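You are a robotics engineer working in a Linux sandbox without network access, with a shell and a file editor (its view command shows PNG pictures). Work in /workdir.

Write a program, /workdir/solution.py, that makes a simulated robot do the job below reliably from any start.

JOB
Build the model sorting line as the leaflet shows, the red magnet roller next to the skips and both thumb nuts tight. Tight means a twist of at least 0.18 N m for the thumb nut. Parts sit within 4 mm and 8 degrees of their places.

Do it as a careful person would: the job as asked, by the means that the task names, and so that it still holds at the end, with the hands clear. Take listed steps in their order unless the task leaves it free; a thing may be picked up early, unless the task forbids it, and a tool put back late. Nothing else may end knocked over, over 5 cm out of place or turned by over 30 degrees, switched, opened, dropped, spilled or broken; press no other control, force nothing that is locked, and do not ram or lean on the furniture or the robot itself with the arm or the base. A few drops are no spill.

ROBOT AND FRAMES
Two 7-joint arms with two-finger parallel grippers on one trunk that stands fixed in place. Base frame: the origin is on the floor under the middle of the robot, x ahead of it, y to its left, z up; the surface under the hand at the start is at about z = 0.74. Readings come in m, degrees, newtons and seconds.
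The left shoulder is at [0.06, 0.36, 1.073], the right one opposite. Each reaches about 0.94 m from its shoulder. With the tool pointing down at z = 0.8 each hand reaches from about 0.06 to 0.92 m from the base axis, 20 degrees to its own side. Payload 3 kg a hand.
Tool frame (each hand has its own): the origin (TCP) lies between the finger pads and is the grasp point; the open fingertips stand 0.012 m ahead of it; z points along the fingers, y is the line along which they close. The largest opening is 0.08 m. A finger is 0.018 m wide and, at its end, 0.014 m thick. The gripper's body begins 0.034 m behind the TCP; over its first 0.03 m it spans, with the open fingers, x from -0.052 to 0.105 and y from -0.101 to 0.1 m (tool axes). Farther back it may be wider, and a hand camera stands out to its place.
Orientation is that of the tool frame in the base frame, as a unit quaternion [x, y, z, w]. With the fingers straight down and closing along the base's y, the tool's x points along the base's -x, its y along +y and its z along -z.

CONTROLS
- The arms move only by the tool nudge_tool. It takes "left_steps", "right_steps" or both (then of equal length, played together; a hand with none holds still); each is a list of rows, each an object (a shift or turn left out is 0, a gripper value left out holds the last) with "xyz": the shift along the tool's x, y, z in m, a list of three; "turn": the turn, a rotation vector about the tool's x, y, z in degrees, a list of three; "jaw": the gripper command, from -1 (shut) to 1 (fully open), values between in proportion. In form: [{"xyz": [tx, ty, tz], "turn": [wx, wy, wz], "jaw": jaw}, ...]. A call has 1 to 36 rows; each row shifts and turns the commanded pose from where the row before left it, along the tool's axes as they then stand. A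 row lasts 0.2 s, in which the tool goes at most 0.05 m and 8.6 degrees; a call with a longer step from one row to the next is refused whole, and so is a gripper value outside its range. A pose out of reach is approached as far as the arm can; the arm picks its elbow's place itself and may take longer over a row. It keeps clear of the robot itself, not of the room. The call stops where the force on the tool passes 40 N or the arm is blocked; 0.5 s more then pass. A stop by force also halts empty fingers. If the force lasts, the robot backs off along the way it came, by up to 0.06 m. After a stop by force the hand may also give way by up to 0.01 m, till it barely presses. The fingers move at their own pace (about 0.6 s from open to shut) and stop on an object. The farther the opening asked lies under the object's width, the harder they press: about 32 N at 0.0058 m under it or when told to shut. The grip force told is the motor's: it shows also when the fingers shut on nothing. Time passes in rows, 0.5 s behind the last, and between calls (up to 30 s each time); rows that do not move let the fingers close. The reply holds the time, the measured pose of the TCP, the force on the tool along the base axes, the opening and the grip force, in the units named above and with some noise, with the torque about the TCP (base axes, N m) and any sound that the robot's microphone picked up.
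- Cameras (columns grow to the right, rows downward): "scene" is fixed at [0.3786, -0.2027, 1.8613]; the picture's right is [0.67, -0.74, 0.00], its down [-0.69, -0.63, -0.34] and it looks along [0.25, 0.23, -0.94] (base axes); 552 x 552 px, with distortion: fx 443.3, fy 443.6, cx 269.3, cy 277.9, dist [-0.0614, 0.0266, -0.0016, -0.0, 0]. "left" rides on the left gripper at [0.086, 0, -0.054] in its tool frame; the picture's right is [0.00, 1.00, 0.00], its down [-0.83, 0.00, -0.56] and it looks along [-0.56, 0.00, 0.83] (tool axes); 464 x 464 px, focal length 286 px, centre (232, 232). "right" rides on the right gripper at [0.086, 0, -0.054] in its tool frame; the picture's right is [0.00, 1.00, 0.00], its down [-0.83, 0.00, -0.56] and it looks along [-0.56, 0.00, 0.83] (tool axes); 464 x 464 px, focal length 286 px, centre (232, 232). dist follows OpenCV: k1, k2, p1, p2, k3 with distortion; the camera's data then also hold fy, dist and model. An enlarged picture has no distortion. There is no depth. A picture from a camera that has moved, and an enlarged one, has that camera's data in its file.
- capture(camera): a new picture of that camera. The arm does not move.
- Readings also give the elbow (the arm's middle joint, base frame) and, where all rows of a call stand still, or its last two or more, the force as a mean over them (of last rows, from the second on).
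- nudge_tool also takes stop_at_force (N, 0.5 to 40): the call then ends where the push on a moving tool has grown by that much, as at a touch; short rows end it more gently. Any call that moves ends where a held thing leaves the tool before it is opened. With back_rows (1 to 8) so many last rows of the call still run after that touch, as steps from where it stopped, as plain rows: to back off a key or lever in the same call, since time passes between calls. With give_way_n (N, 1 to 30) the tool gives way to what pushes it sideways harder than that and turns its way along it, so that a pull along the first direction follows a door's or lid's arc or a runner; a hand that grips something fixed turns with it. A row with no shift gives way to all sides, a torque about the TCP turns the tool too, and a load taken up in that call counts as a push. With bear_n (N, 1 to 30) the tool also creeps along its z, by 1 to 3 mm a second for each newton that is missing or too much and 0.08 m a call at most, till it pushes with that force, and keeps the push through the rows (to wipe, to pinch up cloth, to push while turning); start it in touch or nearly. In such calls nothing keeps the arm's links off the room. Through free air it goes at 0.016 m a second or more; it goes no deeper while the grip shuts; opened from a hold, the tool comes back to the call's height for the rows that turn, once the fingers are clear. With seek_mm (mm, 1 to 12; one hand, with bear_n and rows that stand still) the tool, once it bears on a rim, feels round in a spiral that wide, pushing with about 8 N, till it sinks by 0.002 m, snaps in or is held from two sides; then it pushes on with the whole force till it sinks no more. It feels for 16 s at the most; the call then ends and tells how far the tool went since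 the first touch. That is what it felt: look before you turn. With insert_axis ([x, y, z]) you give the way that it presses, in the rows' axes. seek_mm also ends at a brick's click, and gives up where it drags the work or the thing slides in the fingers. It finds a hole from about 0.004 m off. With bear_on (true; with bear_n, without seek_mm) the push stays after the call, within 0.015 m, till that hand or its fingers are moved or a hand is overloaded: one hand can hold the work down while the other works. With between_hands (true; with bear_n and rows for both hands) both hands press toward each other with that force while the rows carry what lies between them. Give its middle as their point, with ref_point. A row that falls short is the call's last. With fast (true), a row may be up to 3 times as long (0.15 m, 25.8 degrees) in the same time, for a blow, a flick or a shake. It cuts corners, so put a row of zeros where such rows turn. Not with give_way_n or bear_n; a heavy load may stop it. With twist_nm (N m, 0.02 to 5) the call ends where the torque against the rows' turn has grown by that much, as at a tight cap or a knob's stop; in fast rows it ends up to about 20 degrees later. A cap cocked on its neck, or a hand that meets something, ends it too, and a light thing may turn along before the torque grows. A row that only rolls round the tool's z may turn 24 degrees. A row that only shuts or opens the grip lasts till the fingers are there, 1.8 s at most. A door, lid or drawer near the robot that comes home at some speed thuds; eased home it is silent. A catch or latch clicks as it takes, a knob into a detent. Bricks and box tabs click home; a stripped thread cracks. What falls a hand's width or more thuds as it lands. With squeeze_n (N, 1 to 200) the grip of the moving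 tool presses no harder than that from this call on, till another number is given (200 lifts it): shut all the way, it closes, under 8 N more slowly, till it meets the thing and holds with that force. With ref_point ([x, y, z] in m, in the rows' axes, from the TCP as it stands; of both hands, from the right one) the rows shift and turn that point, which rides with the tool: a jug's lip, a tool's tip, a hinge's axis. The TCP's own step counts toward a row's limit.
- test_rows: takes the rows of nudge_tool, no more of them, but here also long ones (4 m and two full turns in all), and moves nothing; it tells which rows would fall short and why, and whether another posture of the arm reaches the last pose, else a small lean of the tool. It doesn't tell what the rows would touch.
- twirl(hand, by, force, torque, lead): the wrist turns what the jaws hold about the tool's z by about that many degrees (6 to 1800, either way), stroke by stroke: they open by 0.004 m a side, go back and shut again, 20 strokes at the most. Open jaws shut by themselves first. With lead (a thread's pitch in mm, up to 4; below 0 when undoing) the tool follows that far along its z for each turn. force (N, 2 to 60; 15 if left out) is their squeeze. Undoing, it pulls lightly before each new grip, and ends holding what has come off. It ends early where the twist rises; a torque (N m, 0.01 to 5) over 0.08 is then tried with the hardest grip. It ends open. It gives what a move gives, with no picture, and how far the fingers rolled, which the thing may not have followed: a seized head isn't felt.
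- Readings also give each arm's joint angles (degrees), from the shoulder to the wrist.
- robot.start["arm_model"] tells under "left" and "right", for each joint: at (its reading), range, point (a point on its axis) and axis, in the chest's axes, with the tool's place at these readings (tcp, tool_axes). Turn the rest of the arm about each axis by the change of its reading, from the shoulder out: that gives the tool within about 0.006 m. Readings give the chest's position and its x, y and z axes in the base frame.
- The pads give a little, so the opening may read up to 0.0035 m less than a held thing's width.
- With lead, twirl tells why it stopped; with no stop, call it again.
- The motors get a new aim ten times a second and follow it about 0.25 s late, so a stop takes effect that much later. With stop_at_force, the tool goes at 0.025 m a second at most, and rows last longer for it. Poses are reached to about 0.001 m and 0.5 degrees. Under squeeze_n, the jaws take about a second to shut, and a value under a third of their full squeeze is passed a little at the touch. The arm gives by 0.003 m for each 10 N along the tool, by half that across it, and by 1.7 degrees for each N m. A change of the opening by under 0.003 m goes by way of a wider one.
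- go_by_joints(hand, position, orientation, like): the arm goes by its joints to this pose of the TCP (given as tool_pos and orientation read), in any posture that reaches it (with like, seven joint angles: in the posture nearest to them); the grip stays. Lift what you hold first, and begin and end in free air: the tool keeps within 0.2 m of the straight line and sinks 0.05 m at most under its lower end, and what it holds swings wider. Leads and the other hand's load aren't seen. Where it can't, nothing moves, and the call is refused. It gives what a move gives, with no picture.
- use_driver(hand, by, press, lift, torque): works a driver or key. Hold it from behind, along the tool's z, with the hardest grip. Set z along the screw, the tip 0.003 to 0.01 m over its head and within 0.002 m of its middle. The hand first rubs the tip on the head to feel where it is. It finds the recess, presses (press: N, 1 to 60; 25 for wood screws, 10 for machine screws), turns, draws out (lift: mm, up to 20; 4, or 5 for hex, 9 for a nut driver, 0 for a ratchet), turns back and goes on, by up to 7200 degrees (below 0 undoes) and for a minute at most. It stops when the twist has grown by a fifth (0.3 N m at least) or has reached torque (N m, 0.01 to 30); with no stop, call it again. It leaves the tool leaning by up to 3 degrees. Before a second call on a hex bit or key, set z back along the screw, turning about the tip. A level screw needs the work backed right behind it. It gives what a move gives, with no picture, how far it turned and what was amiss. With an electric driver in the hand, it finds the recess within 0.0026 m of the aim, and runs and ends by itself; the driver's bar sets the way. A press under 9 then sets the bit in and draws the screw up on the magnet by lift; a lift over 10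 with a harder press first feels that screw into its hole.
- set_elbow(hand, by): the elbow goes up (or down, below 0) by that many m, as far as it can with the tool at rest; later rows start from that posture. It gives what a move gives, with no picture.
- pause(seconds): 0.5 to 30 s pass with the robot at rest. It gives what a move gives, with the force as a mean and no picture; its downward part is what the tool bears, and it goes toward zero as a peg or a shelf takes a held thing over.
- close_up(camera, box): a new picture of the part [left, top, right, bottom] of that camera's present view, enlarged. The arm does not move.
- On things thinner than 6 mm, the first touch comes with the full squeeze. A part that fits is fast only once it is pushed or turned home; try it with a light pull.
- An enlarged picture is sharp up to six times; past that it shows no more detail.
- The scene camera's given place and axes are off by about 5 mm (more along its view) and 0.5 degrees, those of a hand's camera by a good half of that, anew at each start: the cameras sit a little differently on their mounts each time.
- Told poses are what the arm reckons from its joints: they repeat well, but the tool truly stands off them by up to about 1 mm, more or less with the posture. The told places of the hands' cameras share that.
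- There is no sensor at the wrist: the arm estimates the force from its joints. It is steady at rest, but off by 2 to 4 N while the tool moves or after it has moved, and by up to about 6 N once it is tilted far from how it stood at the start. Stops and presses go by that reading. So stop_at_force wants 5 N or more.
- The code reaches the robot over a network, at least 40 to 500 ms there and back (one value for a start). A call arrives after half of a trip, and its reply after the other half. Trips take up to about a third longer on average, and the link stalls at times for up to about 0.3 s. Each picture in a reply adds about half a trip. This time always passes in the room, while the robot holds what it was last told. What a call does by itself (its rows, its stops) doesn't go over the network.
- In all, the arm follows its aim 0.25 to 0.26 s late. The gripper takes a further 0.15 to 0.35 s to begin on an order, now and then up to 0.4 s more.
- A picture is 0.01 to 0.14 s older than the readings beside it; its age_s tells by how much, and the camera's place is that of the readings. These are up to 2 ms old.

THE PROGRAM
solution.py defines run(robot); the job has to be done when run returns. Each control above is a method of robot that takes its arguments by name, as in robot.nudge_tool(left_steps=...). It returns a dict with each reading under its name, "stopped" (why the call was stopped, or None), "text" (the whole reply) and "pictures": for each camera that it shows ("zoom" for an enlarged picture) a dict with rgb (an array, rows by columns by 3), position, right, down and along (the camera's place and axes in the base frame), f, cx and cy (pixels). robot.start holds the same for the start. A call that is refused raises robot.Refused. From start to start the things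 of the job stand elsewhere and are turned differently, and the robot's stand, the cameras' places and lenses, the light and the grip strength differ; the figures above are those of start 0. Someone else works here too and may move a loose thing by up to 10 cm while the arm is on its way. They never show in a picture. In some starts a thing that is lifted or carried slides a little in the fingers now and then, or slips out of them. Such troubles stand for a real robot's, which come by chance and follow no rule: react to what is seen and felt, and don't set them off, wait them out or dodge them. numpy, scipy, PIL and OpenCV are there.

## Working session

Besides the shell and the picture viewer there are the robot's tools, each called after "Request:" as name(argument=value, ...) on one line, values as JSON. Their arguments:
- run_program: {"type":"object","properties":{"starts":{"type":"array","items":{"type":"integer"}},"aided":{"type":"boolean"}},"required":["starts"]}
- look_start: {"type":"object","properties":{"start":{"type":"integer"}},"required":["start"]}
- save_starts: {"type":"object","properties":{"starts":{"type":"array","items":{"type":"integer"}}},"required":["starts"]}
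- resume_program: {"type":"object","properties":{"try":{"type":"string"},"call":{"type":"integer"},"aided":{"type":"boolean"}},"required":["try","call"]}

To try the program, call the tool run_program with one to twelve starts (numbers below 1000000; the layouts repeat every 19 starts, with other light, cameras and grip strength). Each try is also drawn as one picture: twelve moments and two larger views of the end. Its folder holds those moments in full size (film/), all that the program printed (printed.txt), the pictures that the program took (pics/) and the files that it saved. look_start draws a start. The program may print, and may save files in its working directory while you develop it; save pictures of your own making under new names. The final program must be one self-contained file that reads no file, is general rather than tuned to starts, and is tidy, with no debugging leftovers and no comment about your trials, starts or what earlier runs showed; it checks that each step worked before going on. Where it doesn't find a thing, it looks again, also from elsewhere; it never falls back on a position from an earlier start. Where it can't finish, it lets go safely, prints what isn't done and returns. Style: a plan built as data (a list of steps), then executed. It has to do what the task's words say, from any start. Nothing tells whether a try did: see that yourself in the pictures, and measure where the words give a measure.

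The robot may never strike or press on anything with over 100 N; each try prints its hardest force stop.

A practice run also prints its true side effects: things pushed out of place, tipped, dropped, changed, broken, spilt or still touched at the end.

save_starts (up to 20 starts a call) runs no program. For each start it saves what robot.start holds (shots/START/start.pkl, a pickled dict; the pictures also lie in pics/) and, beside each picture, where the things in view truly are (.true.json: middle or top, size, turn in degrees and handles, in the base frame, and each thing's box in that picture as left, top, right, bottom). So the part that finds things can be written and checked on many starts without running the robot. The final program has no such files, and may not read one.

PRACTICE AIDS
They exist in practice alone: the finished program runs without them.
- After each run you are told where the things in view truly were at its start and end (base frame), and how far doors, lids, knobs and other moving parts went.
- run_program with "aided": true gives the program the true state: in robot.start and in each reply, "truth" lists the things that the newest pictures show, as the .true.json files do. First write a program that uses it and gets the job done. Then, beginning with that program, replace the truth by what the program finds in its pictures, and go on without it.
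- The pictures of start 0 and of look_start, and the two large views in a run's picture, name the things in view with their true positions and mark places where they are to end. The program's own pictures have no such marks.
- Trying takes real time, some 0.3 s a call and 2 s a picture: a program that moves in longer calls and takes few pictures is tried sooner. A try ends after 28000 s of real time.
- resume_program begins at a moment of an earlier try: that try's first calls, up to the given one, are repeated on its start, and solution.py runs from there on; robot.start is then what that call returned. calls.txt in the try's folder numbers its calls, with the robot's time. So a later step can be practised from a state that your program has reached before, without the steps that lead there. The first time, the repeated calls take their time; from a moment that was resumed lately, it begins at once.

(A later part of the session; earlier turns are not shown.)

View /workdir/work/a.png

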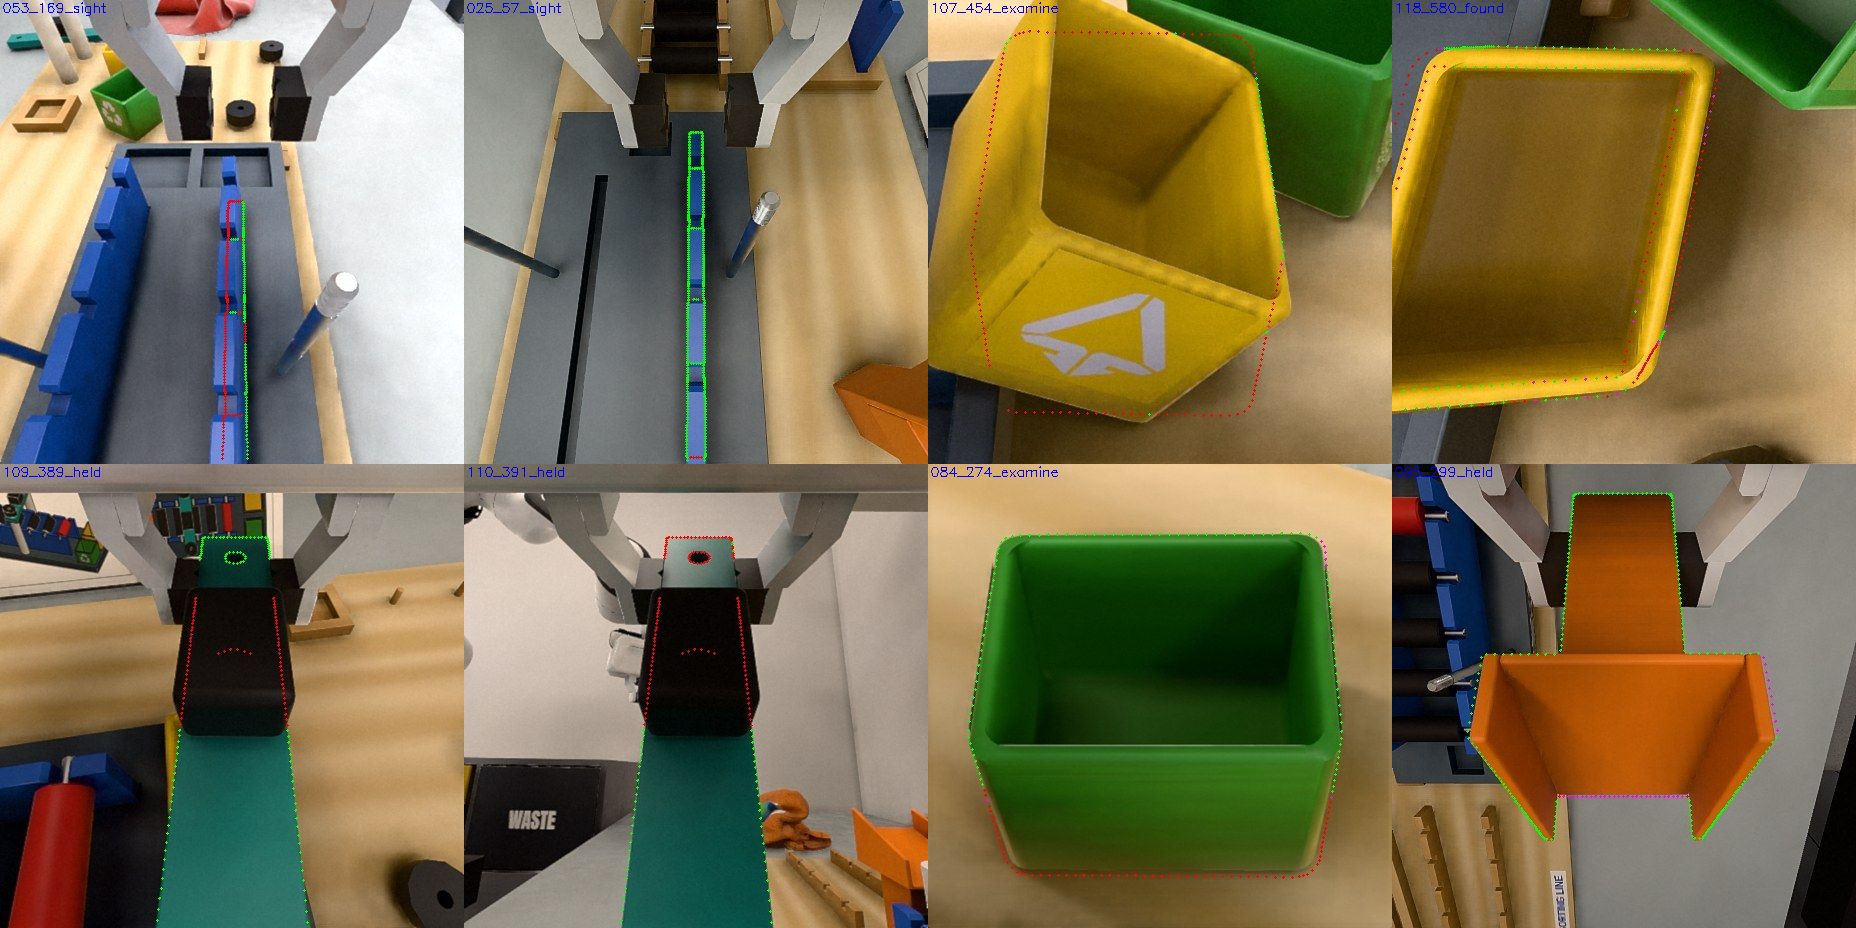

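```bash
cd /workdir && wc -l src/*.py dev/*.py && cat mk.sh && cat src/00_head.py src/10_geometry.py src/20_shapes.py
```

```text
    18 src/00_head.py
   235 src/10_geometry.py
   223 src/20_shapes.py
   280 src/30_vision.py
   251 src/40_arm.py
   238 src/50_bench.py
   203 src/60_planner.py
   402 src/70_job.py
    93 dev/ba.py
     8 dev/ba1.py
    26 dev/ba2.py
    18 dev/ba3.py
    21 dev/ba4.py
    14 dev/ba5.py
    20 dev/col.py
    25 dev/drop.py
    39 dev/dv.py
   216 dev/e1.py
   174 dev/e2.py
    21 dev/e3.py
     4 dev/ed.py
   132 dev/hooks.py
     9 dev/hv.py
    18 dev/m0.py
     7 dev/mj.py
    18 dev/mkdata.py
    17 dev/mkstates.py
    14 dev/mont.py
    30 dev/ortho.py
    13 dev/r_data.py
     4 dev/r_survey.py
    20 dev/r_twist.py
     9 dev/r_x.py
    10 dev/t_a.py
    15 dev/t_b2.py
    18 dev/t_base.py
    33 dev/t_cal2.py
    17 dev/t_calib.py
    16 dev/t_conf.py
    48 dev/t_cov.py
    17 dev/t_dbg.py
    40 dev/t_det.py
    10 dev/t_gain.py
    12 dev/t_gain2.py
    35 dev/t_job.py
    23 dev/t_plan.py
    20 dev/t_re.py
    23 dev/t_scan.py
    13 dev/t_show.py
    15 dev/t_x.py
    41 dev/x1.py
    63 dev/xlib.py
  3289 total
#!/bin/bash
# mk.sh [extra dev files]: builds solution.py with hooks; "mk.sh final" builds it without
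cd /workdir
if [ "$1" = final ]; then cat src/[0-9]*.py > solution.py; else cat src/[0-9]*.py dev/hooks.py "$@" > solution.py; fi
python3 -m py_compile solution.py
"""Builds the model sorting line.

Each part is found by fitting its shape to the hand cameras' pictures, taken with a grasp that
suits both where it lies and where it goes, measured again in the fingers, and set into its
place under a force limit. The order of work is the leaflet's, listed in PLAN.
"""

import contextlib
import copy
import functools
import itertools
from typing import NamedTuple

import cv2
import numpy as np
from scipy.spatial import ConvexHull
from scipy.spatial.transform import Rotation

# ---------------------------------------------------------------------------
# Geometry
# ---------------------------------------------------------------------------

MM = 0.001
X, Y, Z = np.eye(3)


def pose(position=(0, 0, 0), rotation=None):
    """A rigid motion as a 4 x 4 matrix."""
    result = np.eye(4)
    result[:3, 3] = position
    if rotation is not None:
        result[:3, :3] = rotation
    return result


def shift(x=0.0, y=0.0, z=0.0):
    """A translation given in mm."""
    return pose(np.array([x, y, z]) * MM)


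def turn(axis, degrees):
    return pose(rotation=Rotation.from_rotvec(unit(axis) * np.radians(degrees)).as_matrix())


def inverse(motion):
    return pose(-motion[:3, :3].T @ motion[:3, 3], motion[:3, :3].T)


def moved(motion, points):
    return np.asarray(points) @ motion[:3, :3].T + motion[:3, 3]


def from_twist(twist):
    return pose(twist[:3], Rotation.from_rotvec(twist[3:]).as_matrix())


def to_twist(motion):
    return np.r_[motion[:3, 3], Rotation.from_matrix(motion[:3, :3]).as_rotvec()]


def unit(vectors):
    vectors = np.asarray(vectors, float)
    return vectors / np.maximum(np.linalg.norm(vectors, axis=-1, keepdims=True), 1e-12)


def angle_between(a, b):
    return float(np.degrees(np.arccos(np.clip(unit(a) @ unit(b), -1, 1))))


def gap(a, b):
    """Distance (m) and turn (degrees) between two poses."""
    twist = to_twist(inverse(a) @ b)
    return float(np.linalg.norm(twist[:3])), float(np.degrees(np.linalg.norm(twist[3:])))


def turned_about(motion, rotation, centre=None):
    """The pose after a base-frame rotation about a point, by default its own origin."""
    centre = motion[:3, 3] if centre is None else centre
    return pose(centre) @ rotation @ pose(-centre) @ motion


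def aligning(a, b):
    """The smallest rotation that takes direction a to direction b."""
    axis = np.cross(a, b)
    if np.linalg.norm(axis) < 1e-9:
        axis = np.cross(a, X if abs(unit(a)[0]) < 0.9 else Y)
    return turn(axis, angle_between(a, b))


def lifted(motion, mm):
    return shift(z=mm) @ motion


def wrapped(degrees):
    return (degrees + 180) % 360 - 180


def ramp(values, zero, one):
    return np.clip((values - zero) / (one - zero), 0, 1)


def firmness(mm, degrees, frame=np.eye(4)):
    """The inverse covariance of a pose that may be off so far along and about the axes of a frame on it."""
    back = inverse(frame)
    carry = np.kron(np.eye(2), back[:3, :3])
    carry[:3, 3:] = np.cross(back[:3, 3], back[:3, :3].T).T
    carry /= np.r_[np.broadcast_to(mm, 3) * MM, np.radians(np.broadcast_to(degrees, 3))][:, None]
    return carry.T @ carry


class Solid:
    """A convex piece of a thing, made from corner points given in mm."""

    def __init__(self, corners, paint=None):
        corners = np.asarray(corners, float) * MM
        hull = ConvexHull(corners)
        self.paint = paint
        self.corners = corners[hull.vertices]
        self.planes = hull.equations[np.unique(hull.equations.round(5), axis=0, return_index=True)[1]]
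        self.triangles = corners[hull.simplices]
        self.edges = []
        for face, neighbours in enumerate(hull.neighbors):
            for opposite, other in enumerate(neighbours):
                normals = hull.equations[[face, other], :3]
                if other > face and normals[0] @ normals[1] < 0.99999:
                    self.edges.append((*corners[np.delete(hull.simplices[face], opposite)], *normals))

    def blocks(self, eye, points):
        """Which of the straight lines from the eye to the points pass through the solid."""
        near = self.planes[:, :3] @ eye + self.planes[:, 3]
        far = points @ self.planes[:, :3].T + self.planes[:, 3]
        with np.errstate(divide="ignore", invalid="ignore"):
            crossing = near / (near - far)
        enter = np.where(near > 0, np.where(far < 0, crossing, 2), 0).max(axis=1)
        leave = np.where((near <= 0) & (far > 0), crossing, 1).min(axis=1)
        return enter < leave

    def skin(self):
        """Points that cover the surface."""
        patches, spacing = [], 3 * MM
        for triangle in self.triangles:
            sides = np.linalg.norm(triangle - np.roll(triangle, 1, axis=0), axis=1)
            a, b, apex = np.roll(triangle, 1 - sides.argmin(), axis=0)
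            for level in np.linspace(0, 1, int(sides.max() / spacing) + 2):
                across = np.linspace(0, 1, int(sides.min() * level / spacing) + 2)[:, None]
                patches.append(apex + level * (a + across * (b - a) - apex))
        points = np.vstack([self.corners] + patches)
        return points[np.unique(np.round(points / (0.7 * spacing)).astype(int), axis=0, return_index=True)[1]]


def box(xs, ys, zs, paint=None, radius=0.0):
    """A box between the given limits, its edges rounded by the radius."""
    ball = unit([d for d in itertools.product((0, 0.4, 1), repeat=3) if max(d) == 1]) if radius else np.zeros((1, 3))
    corners = []
    for sides in itertools.product((0, 1), repeat=3):
        outward = np.array(sides) * 2 - 1
        corner = np.array([sorted(limits)[side] for limits, side in zip((xs, ys, zs), sides)])
        corners.append(corner + (ball - 1) * outward * radius)
    return Solid(np.vstack(corners), paint)


def extruded(outline, axis, limits, paint=None):
    """A convex outline in the two other axes, drawn out along one axis."""
    return Solid([np.insert(np.array(point, float), axis, limit) for point in outline for limit in limits], paint)


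def circle(radius, centre=(0, 0), sides=32):
    angles = np.arange(sides) * 2 * np.pi / sides
    return np.c_[np.cos(angles), np.sin(angles)] * radius + centre


def rectangle(xs, ys):
    return np.array([(xs[0], ys[0]), (xs[1], ys[0]), (xs[1], ys[1]), (xs[0], ys[1])], float)


def lathed(profile, axis=2, centre=(0, 0), paint=None, sides=32):
    """A convex body of revolution from (radius, height) pairs."""
    return Solid([np.insert(point, axis, height) for radius, height in profile
                  for point in circle(radius, centre, sides)], paint)


class Shape:
    """A thing's solids, and sample points on the edges that a camera can find.

    Outline samples lie between two faces of a painted solid. Rim samples lie round an
    opening (outline, height, facing up or down) whose inside looks darker than its face.
    Steps are edges (two ends, two normals) behind which the same paint lies in shade.
    A hollow thing has a body of its own, which the fingers have to keep clear of.
    """

    def __init__(self, solids, openings=(), body=None, steps=(), spacing=1.5 * MM):
        self.solids, self.body, self.steps = solids, body or solids, steps
        self.corners = np.vstack([solid.corners for solid in solids])
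        self.centre = (self.corners.min(axis=0) + self.corners.max(axis=0)) / 2
        self.radius = np.linalg.norm(self.corners - self.centre, axis=1).max()
        edges = [(*edge, solid.paint) for solid in solids if solid.paint for edge in solid.edges]
        edges += [(*edge, "step") for edge in steps]
        for outline, height, facing in openings:
            points = np.c_[outline, np.full(len(outline), height)] * MM
            for a, b in zip(points, np.roll(points, -1, axis=0)):
                edges.append((a, b, Z * facing, unit(np.cross(b - a, Z)), "rim"))
        rows, paints = [], []
        for a, b, first, second, paint in edges:
            length = np.linalg.norm(b - a)
            count = max(1, round(length / spacing))
            for fraction in (np.arange(count) + 0.5) / count:
                rows.append(np.r_[a + fraction * (b - a), (b - a) / length, first, second, length / count])
                paints.append(paint)
        rows = np.array(rows).reshape(-1, 13)
        self.points, self.tangents, self.first, self.second = np.split(rows[:, :12], 4, axis=1)
        self.lengths, self.paints = rows[:, 12], np.array(paints)

    def blocks(self, eye, points, paint=None):
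        hit = np.zeros(len(points), bool)
        rays = points - eye
        along = np.clip((self.centre - eye) @ rays.T / (rays * rays).sum(axis=1), 0, 1)
        close = np.linalg.norm(eye + along[:, None] * rays - self.centre, axis=1) < self.radius
        if close.any():
            for solid in self.solids:
                if paint is None or solid.paint == paint:
                    hit[close] |= solid.blocks(eye, points[close])
        return hit


class Obstacles:
    """Placed shapes that a moving one is to keep clear of."""

    def __init__(self, items):
        solids = [(solid, place) for shape, place in items for solid in shape.body]
        self.planes = [solid.planes @ inverse(place) for solid, place in solids]
        corners = [moved(place, solid.corners) for solid, place in solids]
        self.low = np.array([points.min(axis=0) for points in corners]).reshape(-1, 3)
        self.high = np.array([points.max(axis=0) for points in corners]).reshape(-1, 3)

    def clearance(self, items, enough):
        """The least gap (m) to the placed shapes, counted up to enough."""
        least = enough
        for solid, place in ((solid, place) for shape, place in items for solid in shape.body):
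            corners = moved(place, solid.corners)
            near = (self.low < corners.max(axis=0) + least) & (self.high > corners.min(axis=0) - least)
            near = np.flatnonzero(near.all(axis=1))
            skin = moved(place, solid.skin) if len(near) else None
            for index in near:
                points = skin[((skin > self.low[index] - least) & (skin < self.high[index] + least)).all(axis=1)]
                if len(points):
                    planes = self.planes[index]
                    least = min(least, (points @ planes[:, :3].T + planes[:, 3]).max(axis=1).min())
                if least <= 0:
                    return 0.0
        return least


# ---------------------------------------------------------------------------
# The gripper and the kit (sizes in mm)
# ---------------------------------------------------------------------------

COLOURS = {
    "blue": (22, 52, 112), "teal": (10, 125, 120), "green": (45, 120, 30), "yellow": (200, 155, 10),
    "orange": (215, 105, 12), "red": (190, 35, 25), "black": (30, 30, 30), "white": (180, 166, 147),
    "slate": (80, 87, 92), "wood": (194, 160, 109),
}

DOWN = np.diag([-1.0, 1.0, -1.0, 1.0])
NOMINAL_MOUNT = shift(86, 0, -53.7) @ turn(Y, -34.22) @ turn(Z, 90)
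WIDEST = 80 * MM

PAD_SIDE = [(side * x, z) for side in (-1, 1) for x, z in ((9, -5), (9, 8), (8.4, 10.1), (7, 11.5), (5, 12))]
OPEN_PADS = Shape([extruded(PAD_SIDE, 1, (side * 40, side * 49.5), "black") for side in (-1, 1)], spacing=0.7 * MM)
SHANK = Solid([(x, y, z) for half, ys, z in ((9.5, (8, 14), -4), (10.5, (13, 25.5), -25), (10.5, (13, 25.5), -35))
               for x in (-half, half) for y in ys])
FINGER = Shape([extruded(PAD_SIDE, 1, (0, 14)), SHANK])
HAND = Shape([
    box((-20, 20), (-103, 103), (-108, -34)),
    box((-52, -20), (-17, 17), (-81, -43)),
    extruded([(110, -67), (95, -46), (72, -61), (87, -82)], 1, (-13, 13)),
    extruded([(20, -102), (20, -90), (80, -66), (84, -76)], 1, (-5, 5)),
    box((-45, 45), (-105, 105), (-152, -105)),
    lathed([(46, -105), (65, -150), (65, -290)], sides=12),
])


def fingers(tool, opening):
    return [(FINGER, tool @ turn(Z, side) @ pose(Y * opening / 2)) for side in (0, 180)]


def gripper(tool, opening):
    return [(HAND, tool), *fingers(tool, opening)]


# The base's own frame lies in the middle of its top, with y toward the chute's end.
SLOT_X, SLOT_Y, SKIP_X, SKIP_Y, CHUTE_Y, STUD_X, STUD_Y = 34, 7, 33, -125, 129, 56, 25
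RECESS, STUD_TOP, BOARD_TOP, TABLE_TOP = 10, 107.7, -15, -23
NOTCH_PITCH, NOTCH_FLOOR, FRAME_TOP, PILLAR_TOP, BRIDGE_TOP = 36, 45, 56, 85, 8
SIDES = (1, -1)

RECESSES = {(0, CHUTE_Y): (15.55, 15.55), **{(side * SLOT_X, SLOT_Y): (4.5, 90.6) for side in SIDES},
            **{(side * SKIP_X, SKIP_Y): (28, 23) for side in SIDES}}


@functools.cache
def base_shape(filled=()):
    """The base, without the rims of the recesses that are filled, and with the side frames that stand in it."""
    studs = [lathed([(3, 0), (3, STUD_TOP - 1.5), (1.7, STUD_TOP)], centre=(side * STUD_X, STUD_Y), paint="steel", sides=24)
             for side in SIDES]
    rims = [(rectangle((-a, a), (-b, b)) + centre, 0, 1) for centre, (a, b) in RECESSES.items() if centre not in filled]
    seats = [shift(x, y, -RECESS) for x, y in filled if y == SLOT_Y]
    frames = [Solid(moved(seat, solid.corners) / MM, solid.paint) for seat in seats for solid in FRAME.shape.solids]
    steps = [(*moved(seat, step[:2]), *step[2:]) for seat in seats for step in FRAME.shape.steps]
    return Shape([box((-72, 72), (-155, 155), (BOARD_TOP, 0), "slate"), *studs, *frames], rims, steps=steps, spacing=2 * MM)


BASE = base_shape()

# The kit's board holds the base between stops, so its holders have fixed places in that frame.
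TABLE = Shape([box((-450, 450), (-800, 800), (TABLE_TOP - 30, TABLE_TOP))])
BOARD = Shape([box((-91, 210), (-393, 407), (TABLE_TOP, BOARD_TOP))])
HOLDERS = Shape(
    [box(xs, ys, (BOARD_TOP, top)) for xs, ys, top in (
        ((106, 195), (193, 391), -3), ((-12, -4), (190, 393), 0), ((54, 62), (190, 393), 0),
        ((136, 187), (-243, -192), -5), ((6, 14), (-382, -338), -7), ((76, 84), (-382, -338), -7))]
    + [box((x * 50, x * 81), (y * 135, y * 164), (BOARD_TOP, -7)) for x in SIDES for y in SIDES])
LABEL = Shape([box((-83, -65), (284, 393), (BOARD_TOP, BOARD_TOP + 0.2))])
LEAFLET = Shape([extruded([(228, TABLE_TOP), (228, -18), (262, 0), (385, 245), (440, TABLE_TOP)], 1, (-160, 235))])


class Grasp(NamedTuple):
    tool: np.ndarray  # the tool's pose in the part's frame
    width: float
    cost: float
    makeshift: bool = False  # it serves to fetch or turn the part, but not to set it in


def pinches(points, closing, width, approach=-Z, cost=0.0, pitches=(0, 12, 25, 38, 47)):
    """Grasps at the points, either way round and pitched about the line on which the fingers close."""
    axes = np.c_[np.cross(closing, approach), closing, approach]
    return [Grasp(pose(np.array(point) * MM, axes) @ turn(Z, flip) @ shift(z=4) @ turn(Y, pitch) @ shift(z=-4),
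                  width * MM, cost + abs(pitch) / 40)
            for point in points for flip in (0, 180) for pitch in sorted({*pitches, *(-p for p in pitches)})]


def makeshifts(*arguments, **options):
    return [grasp._replace(makeshift=True) for grasp in pinches(*arguments, cost=0.5, **options)]


def turns(axis, count, centre=(0, 0, 0)):
    return [shift(*centre) @ turn(axis, 360 * k / count) @ inverse(shift(*centre)) for k in range(count)]


class Kind:
    """A kind of part: how it looks, may lie and may be held.

    Twins are the motions that leave it looking the same and aliases those that nearly do. Rests
    are the directions in its own frame that may point up, and spindle is the axis of a round part.
    """

    def __init__(self, name, shape, twins, rests, grasps, spindle=None, aliases=()):
        self.name, self.shape, self.twins, self.grasps = name, shape, np.array(twins), grasps
        self.spindle, self.aliases = spindle, aliases
        self.paint = shape.solids[0].paint
        self.rests = [unit(up) for up in rests]

    def resting(self, attitude, spot):
        """The part's pose, turned so, with its middle over the spot and its lowest point as high."""
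        middle, lowest = moved(attitude, self.shape.centre), moved(attitude, self.shape.corners)[:, 2].min()
        return pose(spot - np.r_[middle[:2], lowest]) @ attitude

    def off_rest(self, place):
        """By how many degrees a pose is tilted from the nearest way of lying."""
        ups = np.vstack([self.twins[:, :3, :3] @ up for up in self.rests])
        return angle_between(ups[np.argmax(ups @ place[2, :3])], place[2, :3])

    def righted(self, place):
        """The same pose; a round part that is lying is rolled so that its z or y faces up."""
        if self.spindle is None or abs(place[2, :3] @ self.spindle) > 0.9:
            return place
        up = place[2, :3] - self.spindle * (place[2, :3] @ self.spindle)
        return place @ aligning(Y if self.spindle @ Z else Z, up)

    def nearest_twin(self, place, aim):
        """The twin of the aim that lies closest to a pose."""
        twins = aim @ self.twins
        aim = twins[np.einsum("kij,ij->k", twins[:, :3, :3], place[:3, :3]).argmax()]
        if self.spindle is not None:
            aim = aim @ from_twist(np.r_[0, 0, 0, self.spindle * (to_twist(inverse(aim) @ place)[3:] @ self.spindle)])
        return aim

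    def off_seat(self, place, seat):
        """How far (m) and by how many degrees a pose is from a seat; a nut may be turned in any way about its stud."""
        seat = self.nearest_twin(place, seat)
        angle = angle_between(place[:3, 2], seat[:3, 2]) if self is NUT else gap(place, seat)[1]
        return np.linalg.norm(moved(place, self.shape.centre) - moved(seat, self.shape.centre)), angle


def frame_shape():
    cuts = [-90] + [k * NOTCH_PITCH + side * 3.75 for k in range(-2, 3) for side in (-1, 1)] + [90]
    teeth = []
    for a, b in zip(cuts[::2], cuts[1::2]):
        tops = [(y - np.sign(y - (a + b) / 2) * 1.9 * (abs(y) < 90), FRAME_TOP) for y in (a, b)]
        outline = tops + [(y, z) for y in (a, b) for z in (NOTCH_FLOOR - 1, FRAME_TOP - 2.5)]
        teeth.append(extruded(outline, 0, (-3.85, 3.85), "blue"))
    steps = [(a * (0.7, 1, 1), b * (0.7, 1, 1), *normals) for tooth in teeth for a, b, *normals in tooth.edges
             if a[0] != b[0] and a[2] > (FRAME_TOP - 3) * MM and abs(a[1]) < 85 * MM]
    return Shape([box((-3.85, 3.85), (-90, 90), (0, NOTCH_FLOOR), "blue")] + teeth, steps=steps, spacing=1 * MM)


def roller(name, paint):
    drum = lathed([(9.1, -28), (10, -27.1), (10, 27.1), (9.1, 28)], 0, paint=paint)
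    axles = [lathed([(2.8, side * 28), (2.8, side * 41)], 0, paint="steel", sides=16) for side in SIDES]
    grasps = (pinches([(x, 0, 3.5) for x in (0, 6, -6)], Y, 20, pitches=(0, 12))
              + makeshifts([(x, 0, 5) for x in (0, 20, -20)], Y, 20, pitches=(0, 25, 38)))
    return Kind(name, Shape([drum] + axles), [a @ b for a in turns(X, 36) for b in turns(Z, 2)], [Z], grasps, X)


def skip(name, paint):
    levels = ((25.2, 20.4, 2.6, 0), (26.75, 21.9, 4.2, 1.6), (27.1, 22, 4.2, 39.3), (26.4, 21.3, 3.5, 40))
    hull = Solid([(*(point + np.sign(point.round(6)) * (a - radius, b - radius)), z) for a, b, radius, z in levels
                  for point in moved(turn(Z, 9), np.c_[circle(radius, sides=20), np.zeros(20)])[:, :2]], paint)
    walls = ([box((side * 24.2, side * 27), (-22, 22), (0, 40)) for side in SIDES]
             + [box((-27, 27), (side * 19.3, side * 22), (0, 40)) for side in SIDES] + [box((-27, 27), (-22, 22), (0, 3))])
    grasps = (pinches([(0, 0, 36)], Y, 44) + pinches([(0, 0, 36)], X, 54)
              + pinches([(0, 20.65, 37)], Y, 2.7, cost=0.3, pitches=(0, 12, 25))
              + pinches([(25.6, 0, 37)], X, 2.8, cost=0.3, pitches=(0, 12, 25))
              + makeshifts([(0, 0, 4)], Y, 44, Z) + makeshifts([(0, 0, 4)], X, 54, Z)
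              + makeshifts([(22, 0, 12)], Y, 44, -X) + makeshifts([(0, 17, 12)], X, 54, -Y))
    return Kind(name, Shape([hull], [(rectangle((-24.2, 24.2), (-19.3, 19.3)), 40, 1)], walls),
                turns(Z, 2), [Z, X, Y, -Z], grasps, aliases=[turn(Z, 90)])


BASE_PLATE = Kind("base", BASE, turns(Z, 1), [Z], [])
FRAME = Kind("side frame", frame_shape(), turns(Z, 2), [Z, X],
             [grasp for y in (18, 45, 54, 64) for grasp in pinches([(0, y, 48)], X, 8, cost=y / 200, pitches=(0, 12))]
             + makeshifts([(9.9, y, 28) for y in (-54, -18, 18, 54)], Z, FRAME_TOP, -X, pitches=(0,))
             + makeshifts([(11.3, y, 28) for y in (-54, 54)], Z, FRAME_TOP, -X, pitches=(12, 25)),
             aliases=[shift(y=side * NOTCH_PITCH) for side in SIDES])
ROLLER, MAGNET_ROLLER = roller("black roller", "black"), roller("red magnet roller", "red")
YELLOW_SKIP, GREEN_SKIP = skip("yellow skip", "yellow"), skip("green skip", "green")
CHUTE = Kind(
    "feed chute",
    Shape([box((-14.9, 14.9), (-14.9, 14.9), (0, 62.5), "orange", 1),
           extruded([(25.8, 62.3), (25.8, 86), (-29.7, 63.8), (-29.7, 62.3)], 0, (-22, 22), "orange")]
          + [extruded([(25.8, 62.3), (25.8, 98.7), (-29.7, 77), (-29.7, 62.3)], 0, (side * 22, side * 25), "orange")
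             for side in SIDES]),
    turns(Z, 1), [Z, (1, 0, 0.16), (-1, 0, 0.16), (0, -1, 0.17), (0, 1, 0.24), (0, 0.39, -1)],
    pinches([(0, 2, 79), (0, 12, 82)], X, 50) + pinches([(side * 23, -2, 74) for side in SIDES], Y, 55.5, cost=1.5)
    + [grasp for closing in (X, Y) for grasp in makeshifts([(0, 0, 14)], closing, 29.8, Z, pitches=range(0, 140, 15))],
    aliases=turns(Z, 4)[1:])
PILLAR = Kind(
    "pillar",
    Shape([lathed([(10, 0), (10, PILLAR_TOP)], paint="white")],
          [(circle(3.5, sides=16), PILLAR_TOP, 1), (circle(3.5, sides=16), 0, -1)]),
    [a @ b for a in turns(Z, 24) for b in turns(X, 2, (0, 0, PILLAR_TOP / 2))], [Z, Y],
    pinches([(0, 0, 81)], X, 20) + pinches([(0, 3, 81)], X, 20, cost=0.5, pitches=(38, 47))
    + makeshifts([(0, 4, 12), (0, 4, 35)], X, 20, -Y, pitches=(0, 25)), Z)
BRIDGE = Kind(
    "camera bridge",
    Shape([box((-70, 70), (-12.9, 12.9), (0, BRIDGE_TOP), "teal"), box((-17, 17), (-12, 12), (BRIDGE_TOP, 26), "black", 3),
           lathed([(7, 0), (7, -4), (6, -5)], paint="black", sides=24)],
          [(circle(3.85, (side * STUD_X, 0), 16), height, facing) for side in SIDES
           for height, facing in ((BRIDGE_TOP, 1), (0, -1))]),
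    turns(Z, 2), [Z, Y, -Z],
    pinches([(0, 0, 22)], Y, 24) + pinches([(0, 0, 22)], X, 34)
    + pinches([(0, side * 5, 24.5) for side in SIDES], X, 34, cost=0.3, pitches=(38, 47, 55))
    + makeshifts([(x, 0, z) for x in (40, 58) for z in (12, 15)], Y, 25.8)
    + makeshifts([(x, 0, -2) for x in (0, 40)], Y, 25.8, Z)
    + makeshifts([(side * 58, 6, 4) for side in SIDES], Z, BRIDGE_TOP, -Y, pitches=(0, 25)))
FLATS = turn(Z, 15)[:3, 1]
NUT = Kind(
    "thumb nut",
    Shape([lathed([(15, 4.5), (15, 16)], paint="black", sides=12), lathed([(7, 0), (7, 4.5)], paint="black", sides=24)],
          [(circle(3.35, sides=16), 16, 1), (circle(3.35, sides=16), 0, -1)], spacing=1 * MM),
    turns(Z, 12), [Z, (0.55, 0.15, 0.82), (0.97, 0.26, 0), -Z],
    pinches([(0, 0, 16.5)], FLATS, 29) + pinches([(0, 0, 20)], FLATS, 29, cost=0.4)
    + makeshifts([(0, 0, 1.5), (0, 0, -1)], FLATS, 29, Z) + makeshifts([FLATS * 6 + Z * 8], Z, 16, -FLATS, pitches=(0,)))
```

```bash
cd /workdir && cat src/30_vision.py
```

```text
# ---------------------------------------------------------------------------
# Vision
# ---------------------------------------------------------------------------

def tint(rgb):
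    """Colour without brightness."""
    return (rgb + 8) / (rgb.sum(axis=-1, keepdims=True) + 24)


def off_colour(rgb, paint):
    return np.linalg.norm(tint(rgb) - tint(np.array(COLOURS[paint], float)), axis=-1)


def painted(rgb, paint):
    """Which colours are clearly those of a paint."""
    value = rgb.max(axis=-1)
    chroma, warmth = value - rgb.min(axis=-1), (rgb[..., 0] + 8) / (rgb[..., 2] + 8)
    if paint == "black":
        return (value < 66) & (chroma < 10 + value * 0.25)
    if paint == "slate":
        return (value < 132) & (warmth < 1.15) & (warmth > 0.55)
    off = off_colour(rgb, paint)
    if paint == "white":
        return (value > 80) & (warmth > 1.1) & (warmth < 1.43) & (off < 0.06)
    rivals = np.min([off_colour(rgb, other) for other in COLOURS if other != paint], axis=0)
    return (off <= rivals) & (off < (0.06 if paint == "wood" else 0.2))


def paint_score(rgb, paint):
    """How well each colour could be a paint in light, shade or sheen, from 0 to 1."""
    value, off = rgb.max(axis=-1), off_colour(rgb, paint)
    if paint == "black":
        return ramp(value, 105, 75) * ramp(value - rgb.min(axis=-1), 45, 28)
    if paint == "slate":
        return ramp(value, 165, 130) * ramp(off, 0.17, 0.12) * ramp(rgb[..., 0] - rgb[..., 2], 22, 10)
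    if paint == "white":
        return ramp(value, 55, 90) * ramp(off, 0.085, 0.055)
    return ramp(off, 0.26, 0.14)


def greyness(rgb):
    """How well each colour could be black paint under a strong sheen."""
    value = rgb.max(axis=-1)
    return ramp(value, 175, 140) * ramp(value - rgb.min(axis=-1), 45, 28)


def edge_match(inside, outside, paint, face, known):
    """How well the colours on the two sides of an edge suit the border of a paint, or a rim in a face's paint.

    A black part that is known to be there may shine, and may lie before something darker than itself.
    """
    brighter = np.log((outside.mean(axis=-1) + 12) / (inside.mean(axis=-1) + 12))
    if paint == "steel":
        return np.ones_like(brighter)
    if paint == "rim":
        return ramp(brighter, 0.05, 0.3) * (greyness(outside) if known and face == "black" else paint_score(outside, face))
    if paint == "step":
        return ramp(brighter, -0.03, -0.15)
    match = paint_score(inside, paint)
    if paint == "black":
        unlike = np.maximum(ramp(abs(brighter), 0.1, 0.4), ramp(np.linalg.norm(tint(outside) - tint(inside), axis=-1), 0.04, 0.1))
        return np.maximum(match * ramp(brighter, 0.1, 0.45), 0.6 * known * greyness(inside) * unlike)
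    if paint == "slate":
        return match * ramp((outside - inside) @ (1, 0, -1), 10, 25)
    if paint == "white":
        return match
    off = off_colour(outside, paint)
    return match * ramp(off - off_colour(inside, paint), 0.02, 0.1) * ramp(off, 0.07, 0.17)


class View:
    """A picture from a hand camera, its colours balanced by a gain, and where the tool stood."""

    def __init__(self, picture, arm, gain):
        self.smooth = cv2.GaussianBlur(np.asarray(picture["rgb"], np.float32), (0, 0), 0.8) * np.float32(gain)
        self.size = np.array(self.smooth.shape[1::-1])
        self.focal = float(picture["f"])
        self.middle = np.array([picture["cx"], picture["cy"]], float) - 0.5
        self.arm, self.tool = arm, arm.tool
        self.fingers = fingers(arm.tool, arm.opening)
        self.mask = functools.cache(lambda paint: painted(self.smooth, paint))

    @property
    def camera(self):
        return self.tool @ self.arm.mount

    def wood_gain(self):
        """The factors that would give the board its usual colour, where enough of it shows."""
        wood = self.smooth[self.mask("wood")]
        return COLOURS["wood"] / np.median(wood, axis=0) if len(wood) > 3000 else np.ones(3)

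    def project(self, points):
        """Pixels and depths of base-frame points."""
        local = moved(inverse(self.camera), points)
        depth = np.maximum(local[..., 2], 1e-3)
        return local[..., :2] / depth[..., None] * self.focal + self.middle, depth

    def shows(self, pixels, margin=0):
        return np.all((pixels >= margin) & (pixels <= self.size - 1 - margin), axis=-1)

    def on_level(self, pixel, height):
        """Where the ray through a pixel meets a level plane."""
        ray, eye = self.camera[:3, :3] @ np.r_[(pixel - self.middle) / self.focal, 1], self.camera[:3, 3]
        return eye + ray * (height - eye[2]) / min(ray[2], -0.05)

    def draw(self, items, paint=None, grow=0):
        """The silhouette of placed shapes, or what shows of one of their paints."""
        image = np.zeros(self.size[::-1], np.uint8)
        pieces = [(*self.project(moved(place, solid.corners)), solid.paint) for shape, place in items
                  for solid in shape.solids]
        for pixels, depth, own in sorted(pieces, key=lambda piece: -piece[1].mean()):
            if depth.max() > 0.01:
                outline = cv2.convexHull(np.round(np.clip(pixels, -4000, 4000) * 16).astype(np.int32))
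                cv2.fillConvexPoly(image, outline, int(paint in (None, own)), shift=4)
        return cv2.dilate(image, np.ones((2 * grow + 1,) * 2, np.uint8)) > 0

    def cover(self, shape, place, others):
        """Of a shape's painted surface: the share that this view could show, and the share of that found painted."""
        paint, eye = shape.solids[0].paint, self.camera[:3, 3]
        points = np.vstack([solid.skin[::3] for solid in shape.solids if solid.paint == paint])
        points = moved(place, points[~shape.blocks(moved(inverse(place), eye),
                                                   points + unit(moved(inverse(place), eye) - points) * 0.5 * MM)])
        pixels = self.project(points)[0]
        visible = self.shows(pixels) & ~hidden(eye, points + unit(eye - points) * MM, [*others, *self.fingers])
        inner = cv2.erode(np.uint8(self.draw([(shape, place)], paint)), np.ones((3, 3), np.uint8))
        columns, rows = np.round(pixels[visible]).astype(int).T
        colours = self.smooth[rows, columns][inner[rows, columns] > 0]
        return visible.mean(), paint_score(colours, paint).mean() if len(colours) else 0.0


def hidden(eye, points, items):
    """Which points lie behind one of the placed shapes."""
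    result = np.zeros(len(points), bool)
    for shape, place in items:
        result |= shape.blocks(moved(inverse(place), eye), moved(inverse(place), points))
    return result


class Edges:
    """The edge samples of a shape that one view should show, and where it does show them."""

    def __init__(self, shape, place, view, others=()):
        self.view, self.face = view, shape.solids[0].paint
        eye = moved(inverse(place), view.camera[:3, 3])
        sight = unit(shape.points - eye)
        facing = [(normals * sight).sum(axis=1) for normals in (shape.first, shape.second)]
        rim = shape.paints == "rim"
        pixels, depth = view.project(moved(place, shape.points))
        chosen = np.where(rim, facing[0] < -0.2, facing[0] * facing[1] < 0) & view.shows(pixels, 3)
        chosen = np.flatnonzero(chosen & (depth > 0.03))
        points, sight, rim, paints = shape.points[chosen], sight[chosen], rim[chosen], shape.paints[chosen]
        outward = np.cross(shape.tangents[chosen], sight)
        foreshortening = np.linalg.norm(outward, axis=1)
        hint = shape.second[chosen] + shape.first[chosen] * ~rim[:, None]
        outward = unit(outward) * np.sign((outward * hint).sum(axis=1))[:, None]
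        margin = outward * (2.5 * depth[chosen] / view.focal)[:, None]
        keep = ~shape.blocks(eye, points + (outward * 0.05 - sight) * MM + shape.first[chosen] * rim[:, None] * 0.1 * MM)
        for paint in set(paints) - {"rim"}:
            keep &= ~((paints == paint) & shape.blocks(eye, points + margin + sight * 0.3, paint))
        for side in (margin, -margin):
            keep &= ~hidden(view.camera[:3, 3], moved(place, points + side - sight * MM), [*others, *view.fingers])
        self.points, self.outward, self.paints = points[keep], outward[keep], paints[keep]
        self.lengths = (shape.lengths[chosen] * foreshortening)[keep]
        self.outline = ~np.isin(self.paints, ("rim", "step"))

    def search(self, place, reach, known=True):
        """Looks across each sample, up to reach (m) to either side, for the matching change of colour."""
        view = self.view
        pixels, depth = view.project(moved(place, self.points))
        self.normals = unit(view.project(moved(place, self.points + self.outward * 0.1 * MM))[0] - pixels)
        self.pixel_size = depth / view.focal
        limit = np.clip(reach / self.pixel_size, 2.5, 70)
        offsets = np.arange(-int(limit.max()) - 4, int(limit.max()) + 5)
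        across = pixels[:, None] + self.normals[:, None] * offsets[:, None]
        sideways = self.normals[:, None, ::-1] * [1, -1]
        colours = sum(cv2.remap(view.smooth, (across + sideways * step).astype(np.float32), None, cv2.INTER_LINEAR,
                                borderMode=cv2.BORDER_REPLICATE) for step in (-1.5, 0, 1.5)) / 3
        slope = np.linalg.norm(np.gradient(colours, axis=1), axis=2)
        inside, outside = np.roll(colours, 3, axis=1), np.roll(colours, -3, axis=1)
        match = np.ones_like(slope)
        for paint in set(self.paints):
            rows = self.paints == paint
            match[rows] = edge_match(inside[rows], outside[rows], paint, self.face, known)
        peak = (slope >= np.roll(slope, 1, axis=1)) & (slope > np.roll(slope, -1, axis=1))
        strength = peak * match * ramp(slope, 1.5, 4) * slope / (slope + 8) * view.shows(across, 1)
        nearness = np.maximum(0, 1 - 0.6 * (offsets / limit[:, None]) ** 2) * (abs(offsets) <= limit[:, None])
        best = np.clip((strength * nearness).argmax(axis=1), 1, len(offsets) - 2)
        rows = np.arange(len(best))
        before, top, after = (slope[rows, best + step] for step in (-1, 0, 1))
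        fine = np.clip(0.5 * (before - after) / np.minimum(before - 2 * top + after, -1e-6), -0.5, 0.5)
        light, dark = outside[rows, best].sum(axis=1) + 1, inside[rows, best].sum(axis=1) + 1
        fine += 0.35 * (light - dark) / (light + dark)  # a bright side bleeds into a dark one
        self.found = pixels + self.normals * (offsets[best] + fine)[:, None]
        self.trust = ramp((strength * (nearness > 0))[rows, best], 0.05, 0.35)

    def misses(self, place):
        """How far (m) the found edges lie outside the shape's edges."""
        pixels = self.view.project(moved(place, self.points))[0]
        return ((self.found - pixels) * self.normals).sum(axis=1) * self.pixel_size


class Fit(NamedTuple):
    place: np.ndarray
    support: float  # the share of the expected edges that were found in place
    evidence: float  # the length (m) of those found, less that of the others


def fit_shape(shape, place, views, firm, others=(), reaches=(4, 2, 1, 0.5), prior=None, known=True):
    """Moves a shape until its edges lie on the edges in the views.

    The result is drawn toward the prior (by default the starting place) as firmly as given;
    others are (shape, place) pairs that may hide parts of it.
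    """
    prior = place if prior is None else prior
    sets = []
    for reach in np.array(reaches) * MM:
        sets = [edges for edges in (Edges(shape, place, view, others) for view in views) if len(edges.points)]
        for edges in sets:
            edges.search(place, reach, known)
        for tolerance in reach * np.array([0.8, 0.5, 0.3, 0.3]):
            stiffness, pull = firm.copy(), -firm @ to_twist(inverse(prior) @ place)
            for edges in sets:
                misses = edges.misses(place)
                noise = np.hypot(0.4 * edges.pixel_size, 0.1 * MM)
                weights = edges.trust * edges.lengths / (8 * MM) / noise ** 2
                weights /= (1 + (misses / np.maximum(tolerance, 2 * noise)) ** 2) ** 2
                slopes = np.c_[edges.outward, np.cross(edges.points, edges.outward)]
                swell = 0.5 * edges.pixel_size * edges.outline  # blur may widen or narrow a whole outline
                shared = slopes.T @ (swell * weights) / (1 + swell ** 2 @ weights)
                stiffness += slopes.T @ (slopes * weights[:, None]) - np.outer(shared, slopes.T @ (swell * weights))
                pull += slopes.T @ (misses * weights) - shared * (swell @ (misses * weights))
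            place = place @ from_twist(np.linalg.solve(stiffness, pull))
    expected = sum(edges.lengths.sum() for edges in sets)
    found = sum(edges.lengths[(edges.trust > 0.3) & (abs(edges.misses(place)) < edges.pixel_size + 0.25 * MM)].sum()
                for edges in sets)
    return Fit(place, found / max(expected, 30 * MM), 2 * found - expected)


def likely_places(kind, view, votes, pixel, level):
    """For each way of lying, the best matches of a part's silhouette to the votes for its paint round a pixel."""
    shape, matches = kind.shape, []
    spot = np.r_[view.on_level(pixel, level + 15 * MM)[:2], level]
    margin = int(np.clip(shape.radius * view.focal / view.project(spot)[1], 12, 100))
    votes = cv2.copyMakeBorder(np.float32(votes), *[margin] * 4, cv2.BORDER_CONSTANT, value=0.4)
    for rest, attitude in attitudes(kind):
        place = kind.resting(attitude, spot)
        silhouette = view.draw([(shape, place)], kind.paint)
        if silhouette.sum() < 30:
            continue
        grown = cv2.dilate(np.uint8(silhouette), np.ones((7, 7), np.uint8))
        left, top, width, height = cv2.boundingRect(grown)
        inner, outer = (np.float32(image[top:top + height, left:left + width]) for image in (silhouette, grown))
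        template = inner / inner.sum() - (outer - inner) / max(1, (outer - inner).sum())
        window = votes[top:top + height + 2 * margin, left:left + width + 2 * margin]
        _, score, _, corner = cv2.minMaxLoc(cv2.matchTemplate(window, template, cv2.TM_CCORR))
        middle = moved(place, shape.centre)
        found = view.on_level(view.project(middle)[0] + corner - margin, middle[2])
        matches.append((score + 0.1 * (rest == 0), rest, pose(found - middle) @ place))
    chosen, least = [], max([0.35] + [match[0] - 0.2 for match in matches])
    for score, rest, place in sorted(matches, key=lambda match: -match[0]):
        rivals = [other for way, other in chosen if way == rest]
        if score > least and len(rivals) < 2 and all(
                gap(kind.nearest_twin(other, place), other)[1] > 25 for other in rivals):
            chosen.append((rest, place))
    return [place for _, place in chosen]


@functools.cache
def attitudes(kind):
    """The ways in which a part may lie (by the number of the rest), leaving out those that look alike."""
    step, found = (6 if kind.shape.radius > 65 * MM else 10), []
    twins = kind.twins[:, :3, :3]
    for (rest, up), yaw in itertools.product(enumerate(kind.rests), range(0, 360, step)):
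        attitude = turn(Z, yaw) @ aligning(up, Z)
        alike = [np.einsum("ij,kij->k", other[:3, :3], attitude[:3, :3] @ twins).max() for _, other in found]
        if max(alike, default=0) < 1 + 2 * np.cos(np.radians(step * 0.8)):
            found.append((rest, attitude))
    return found
```

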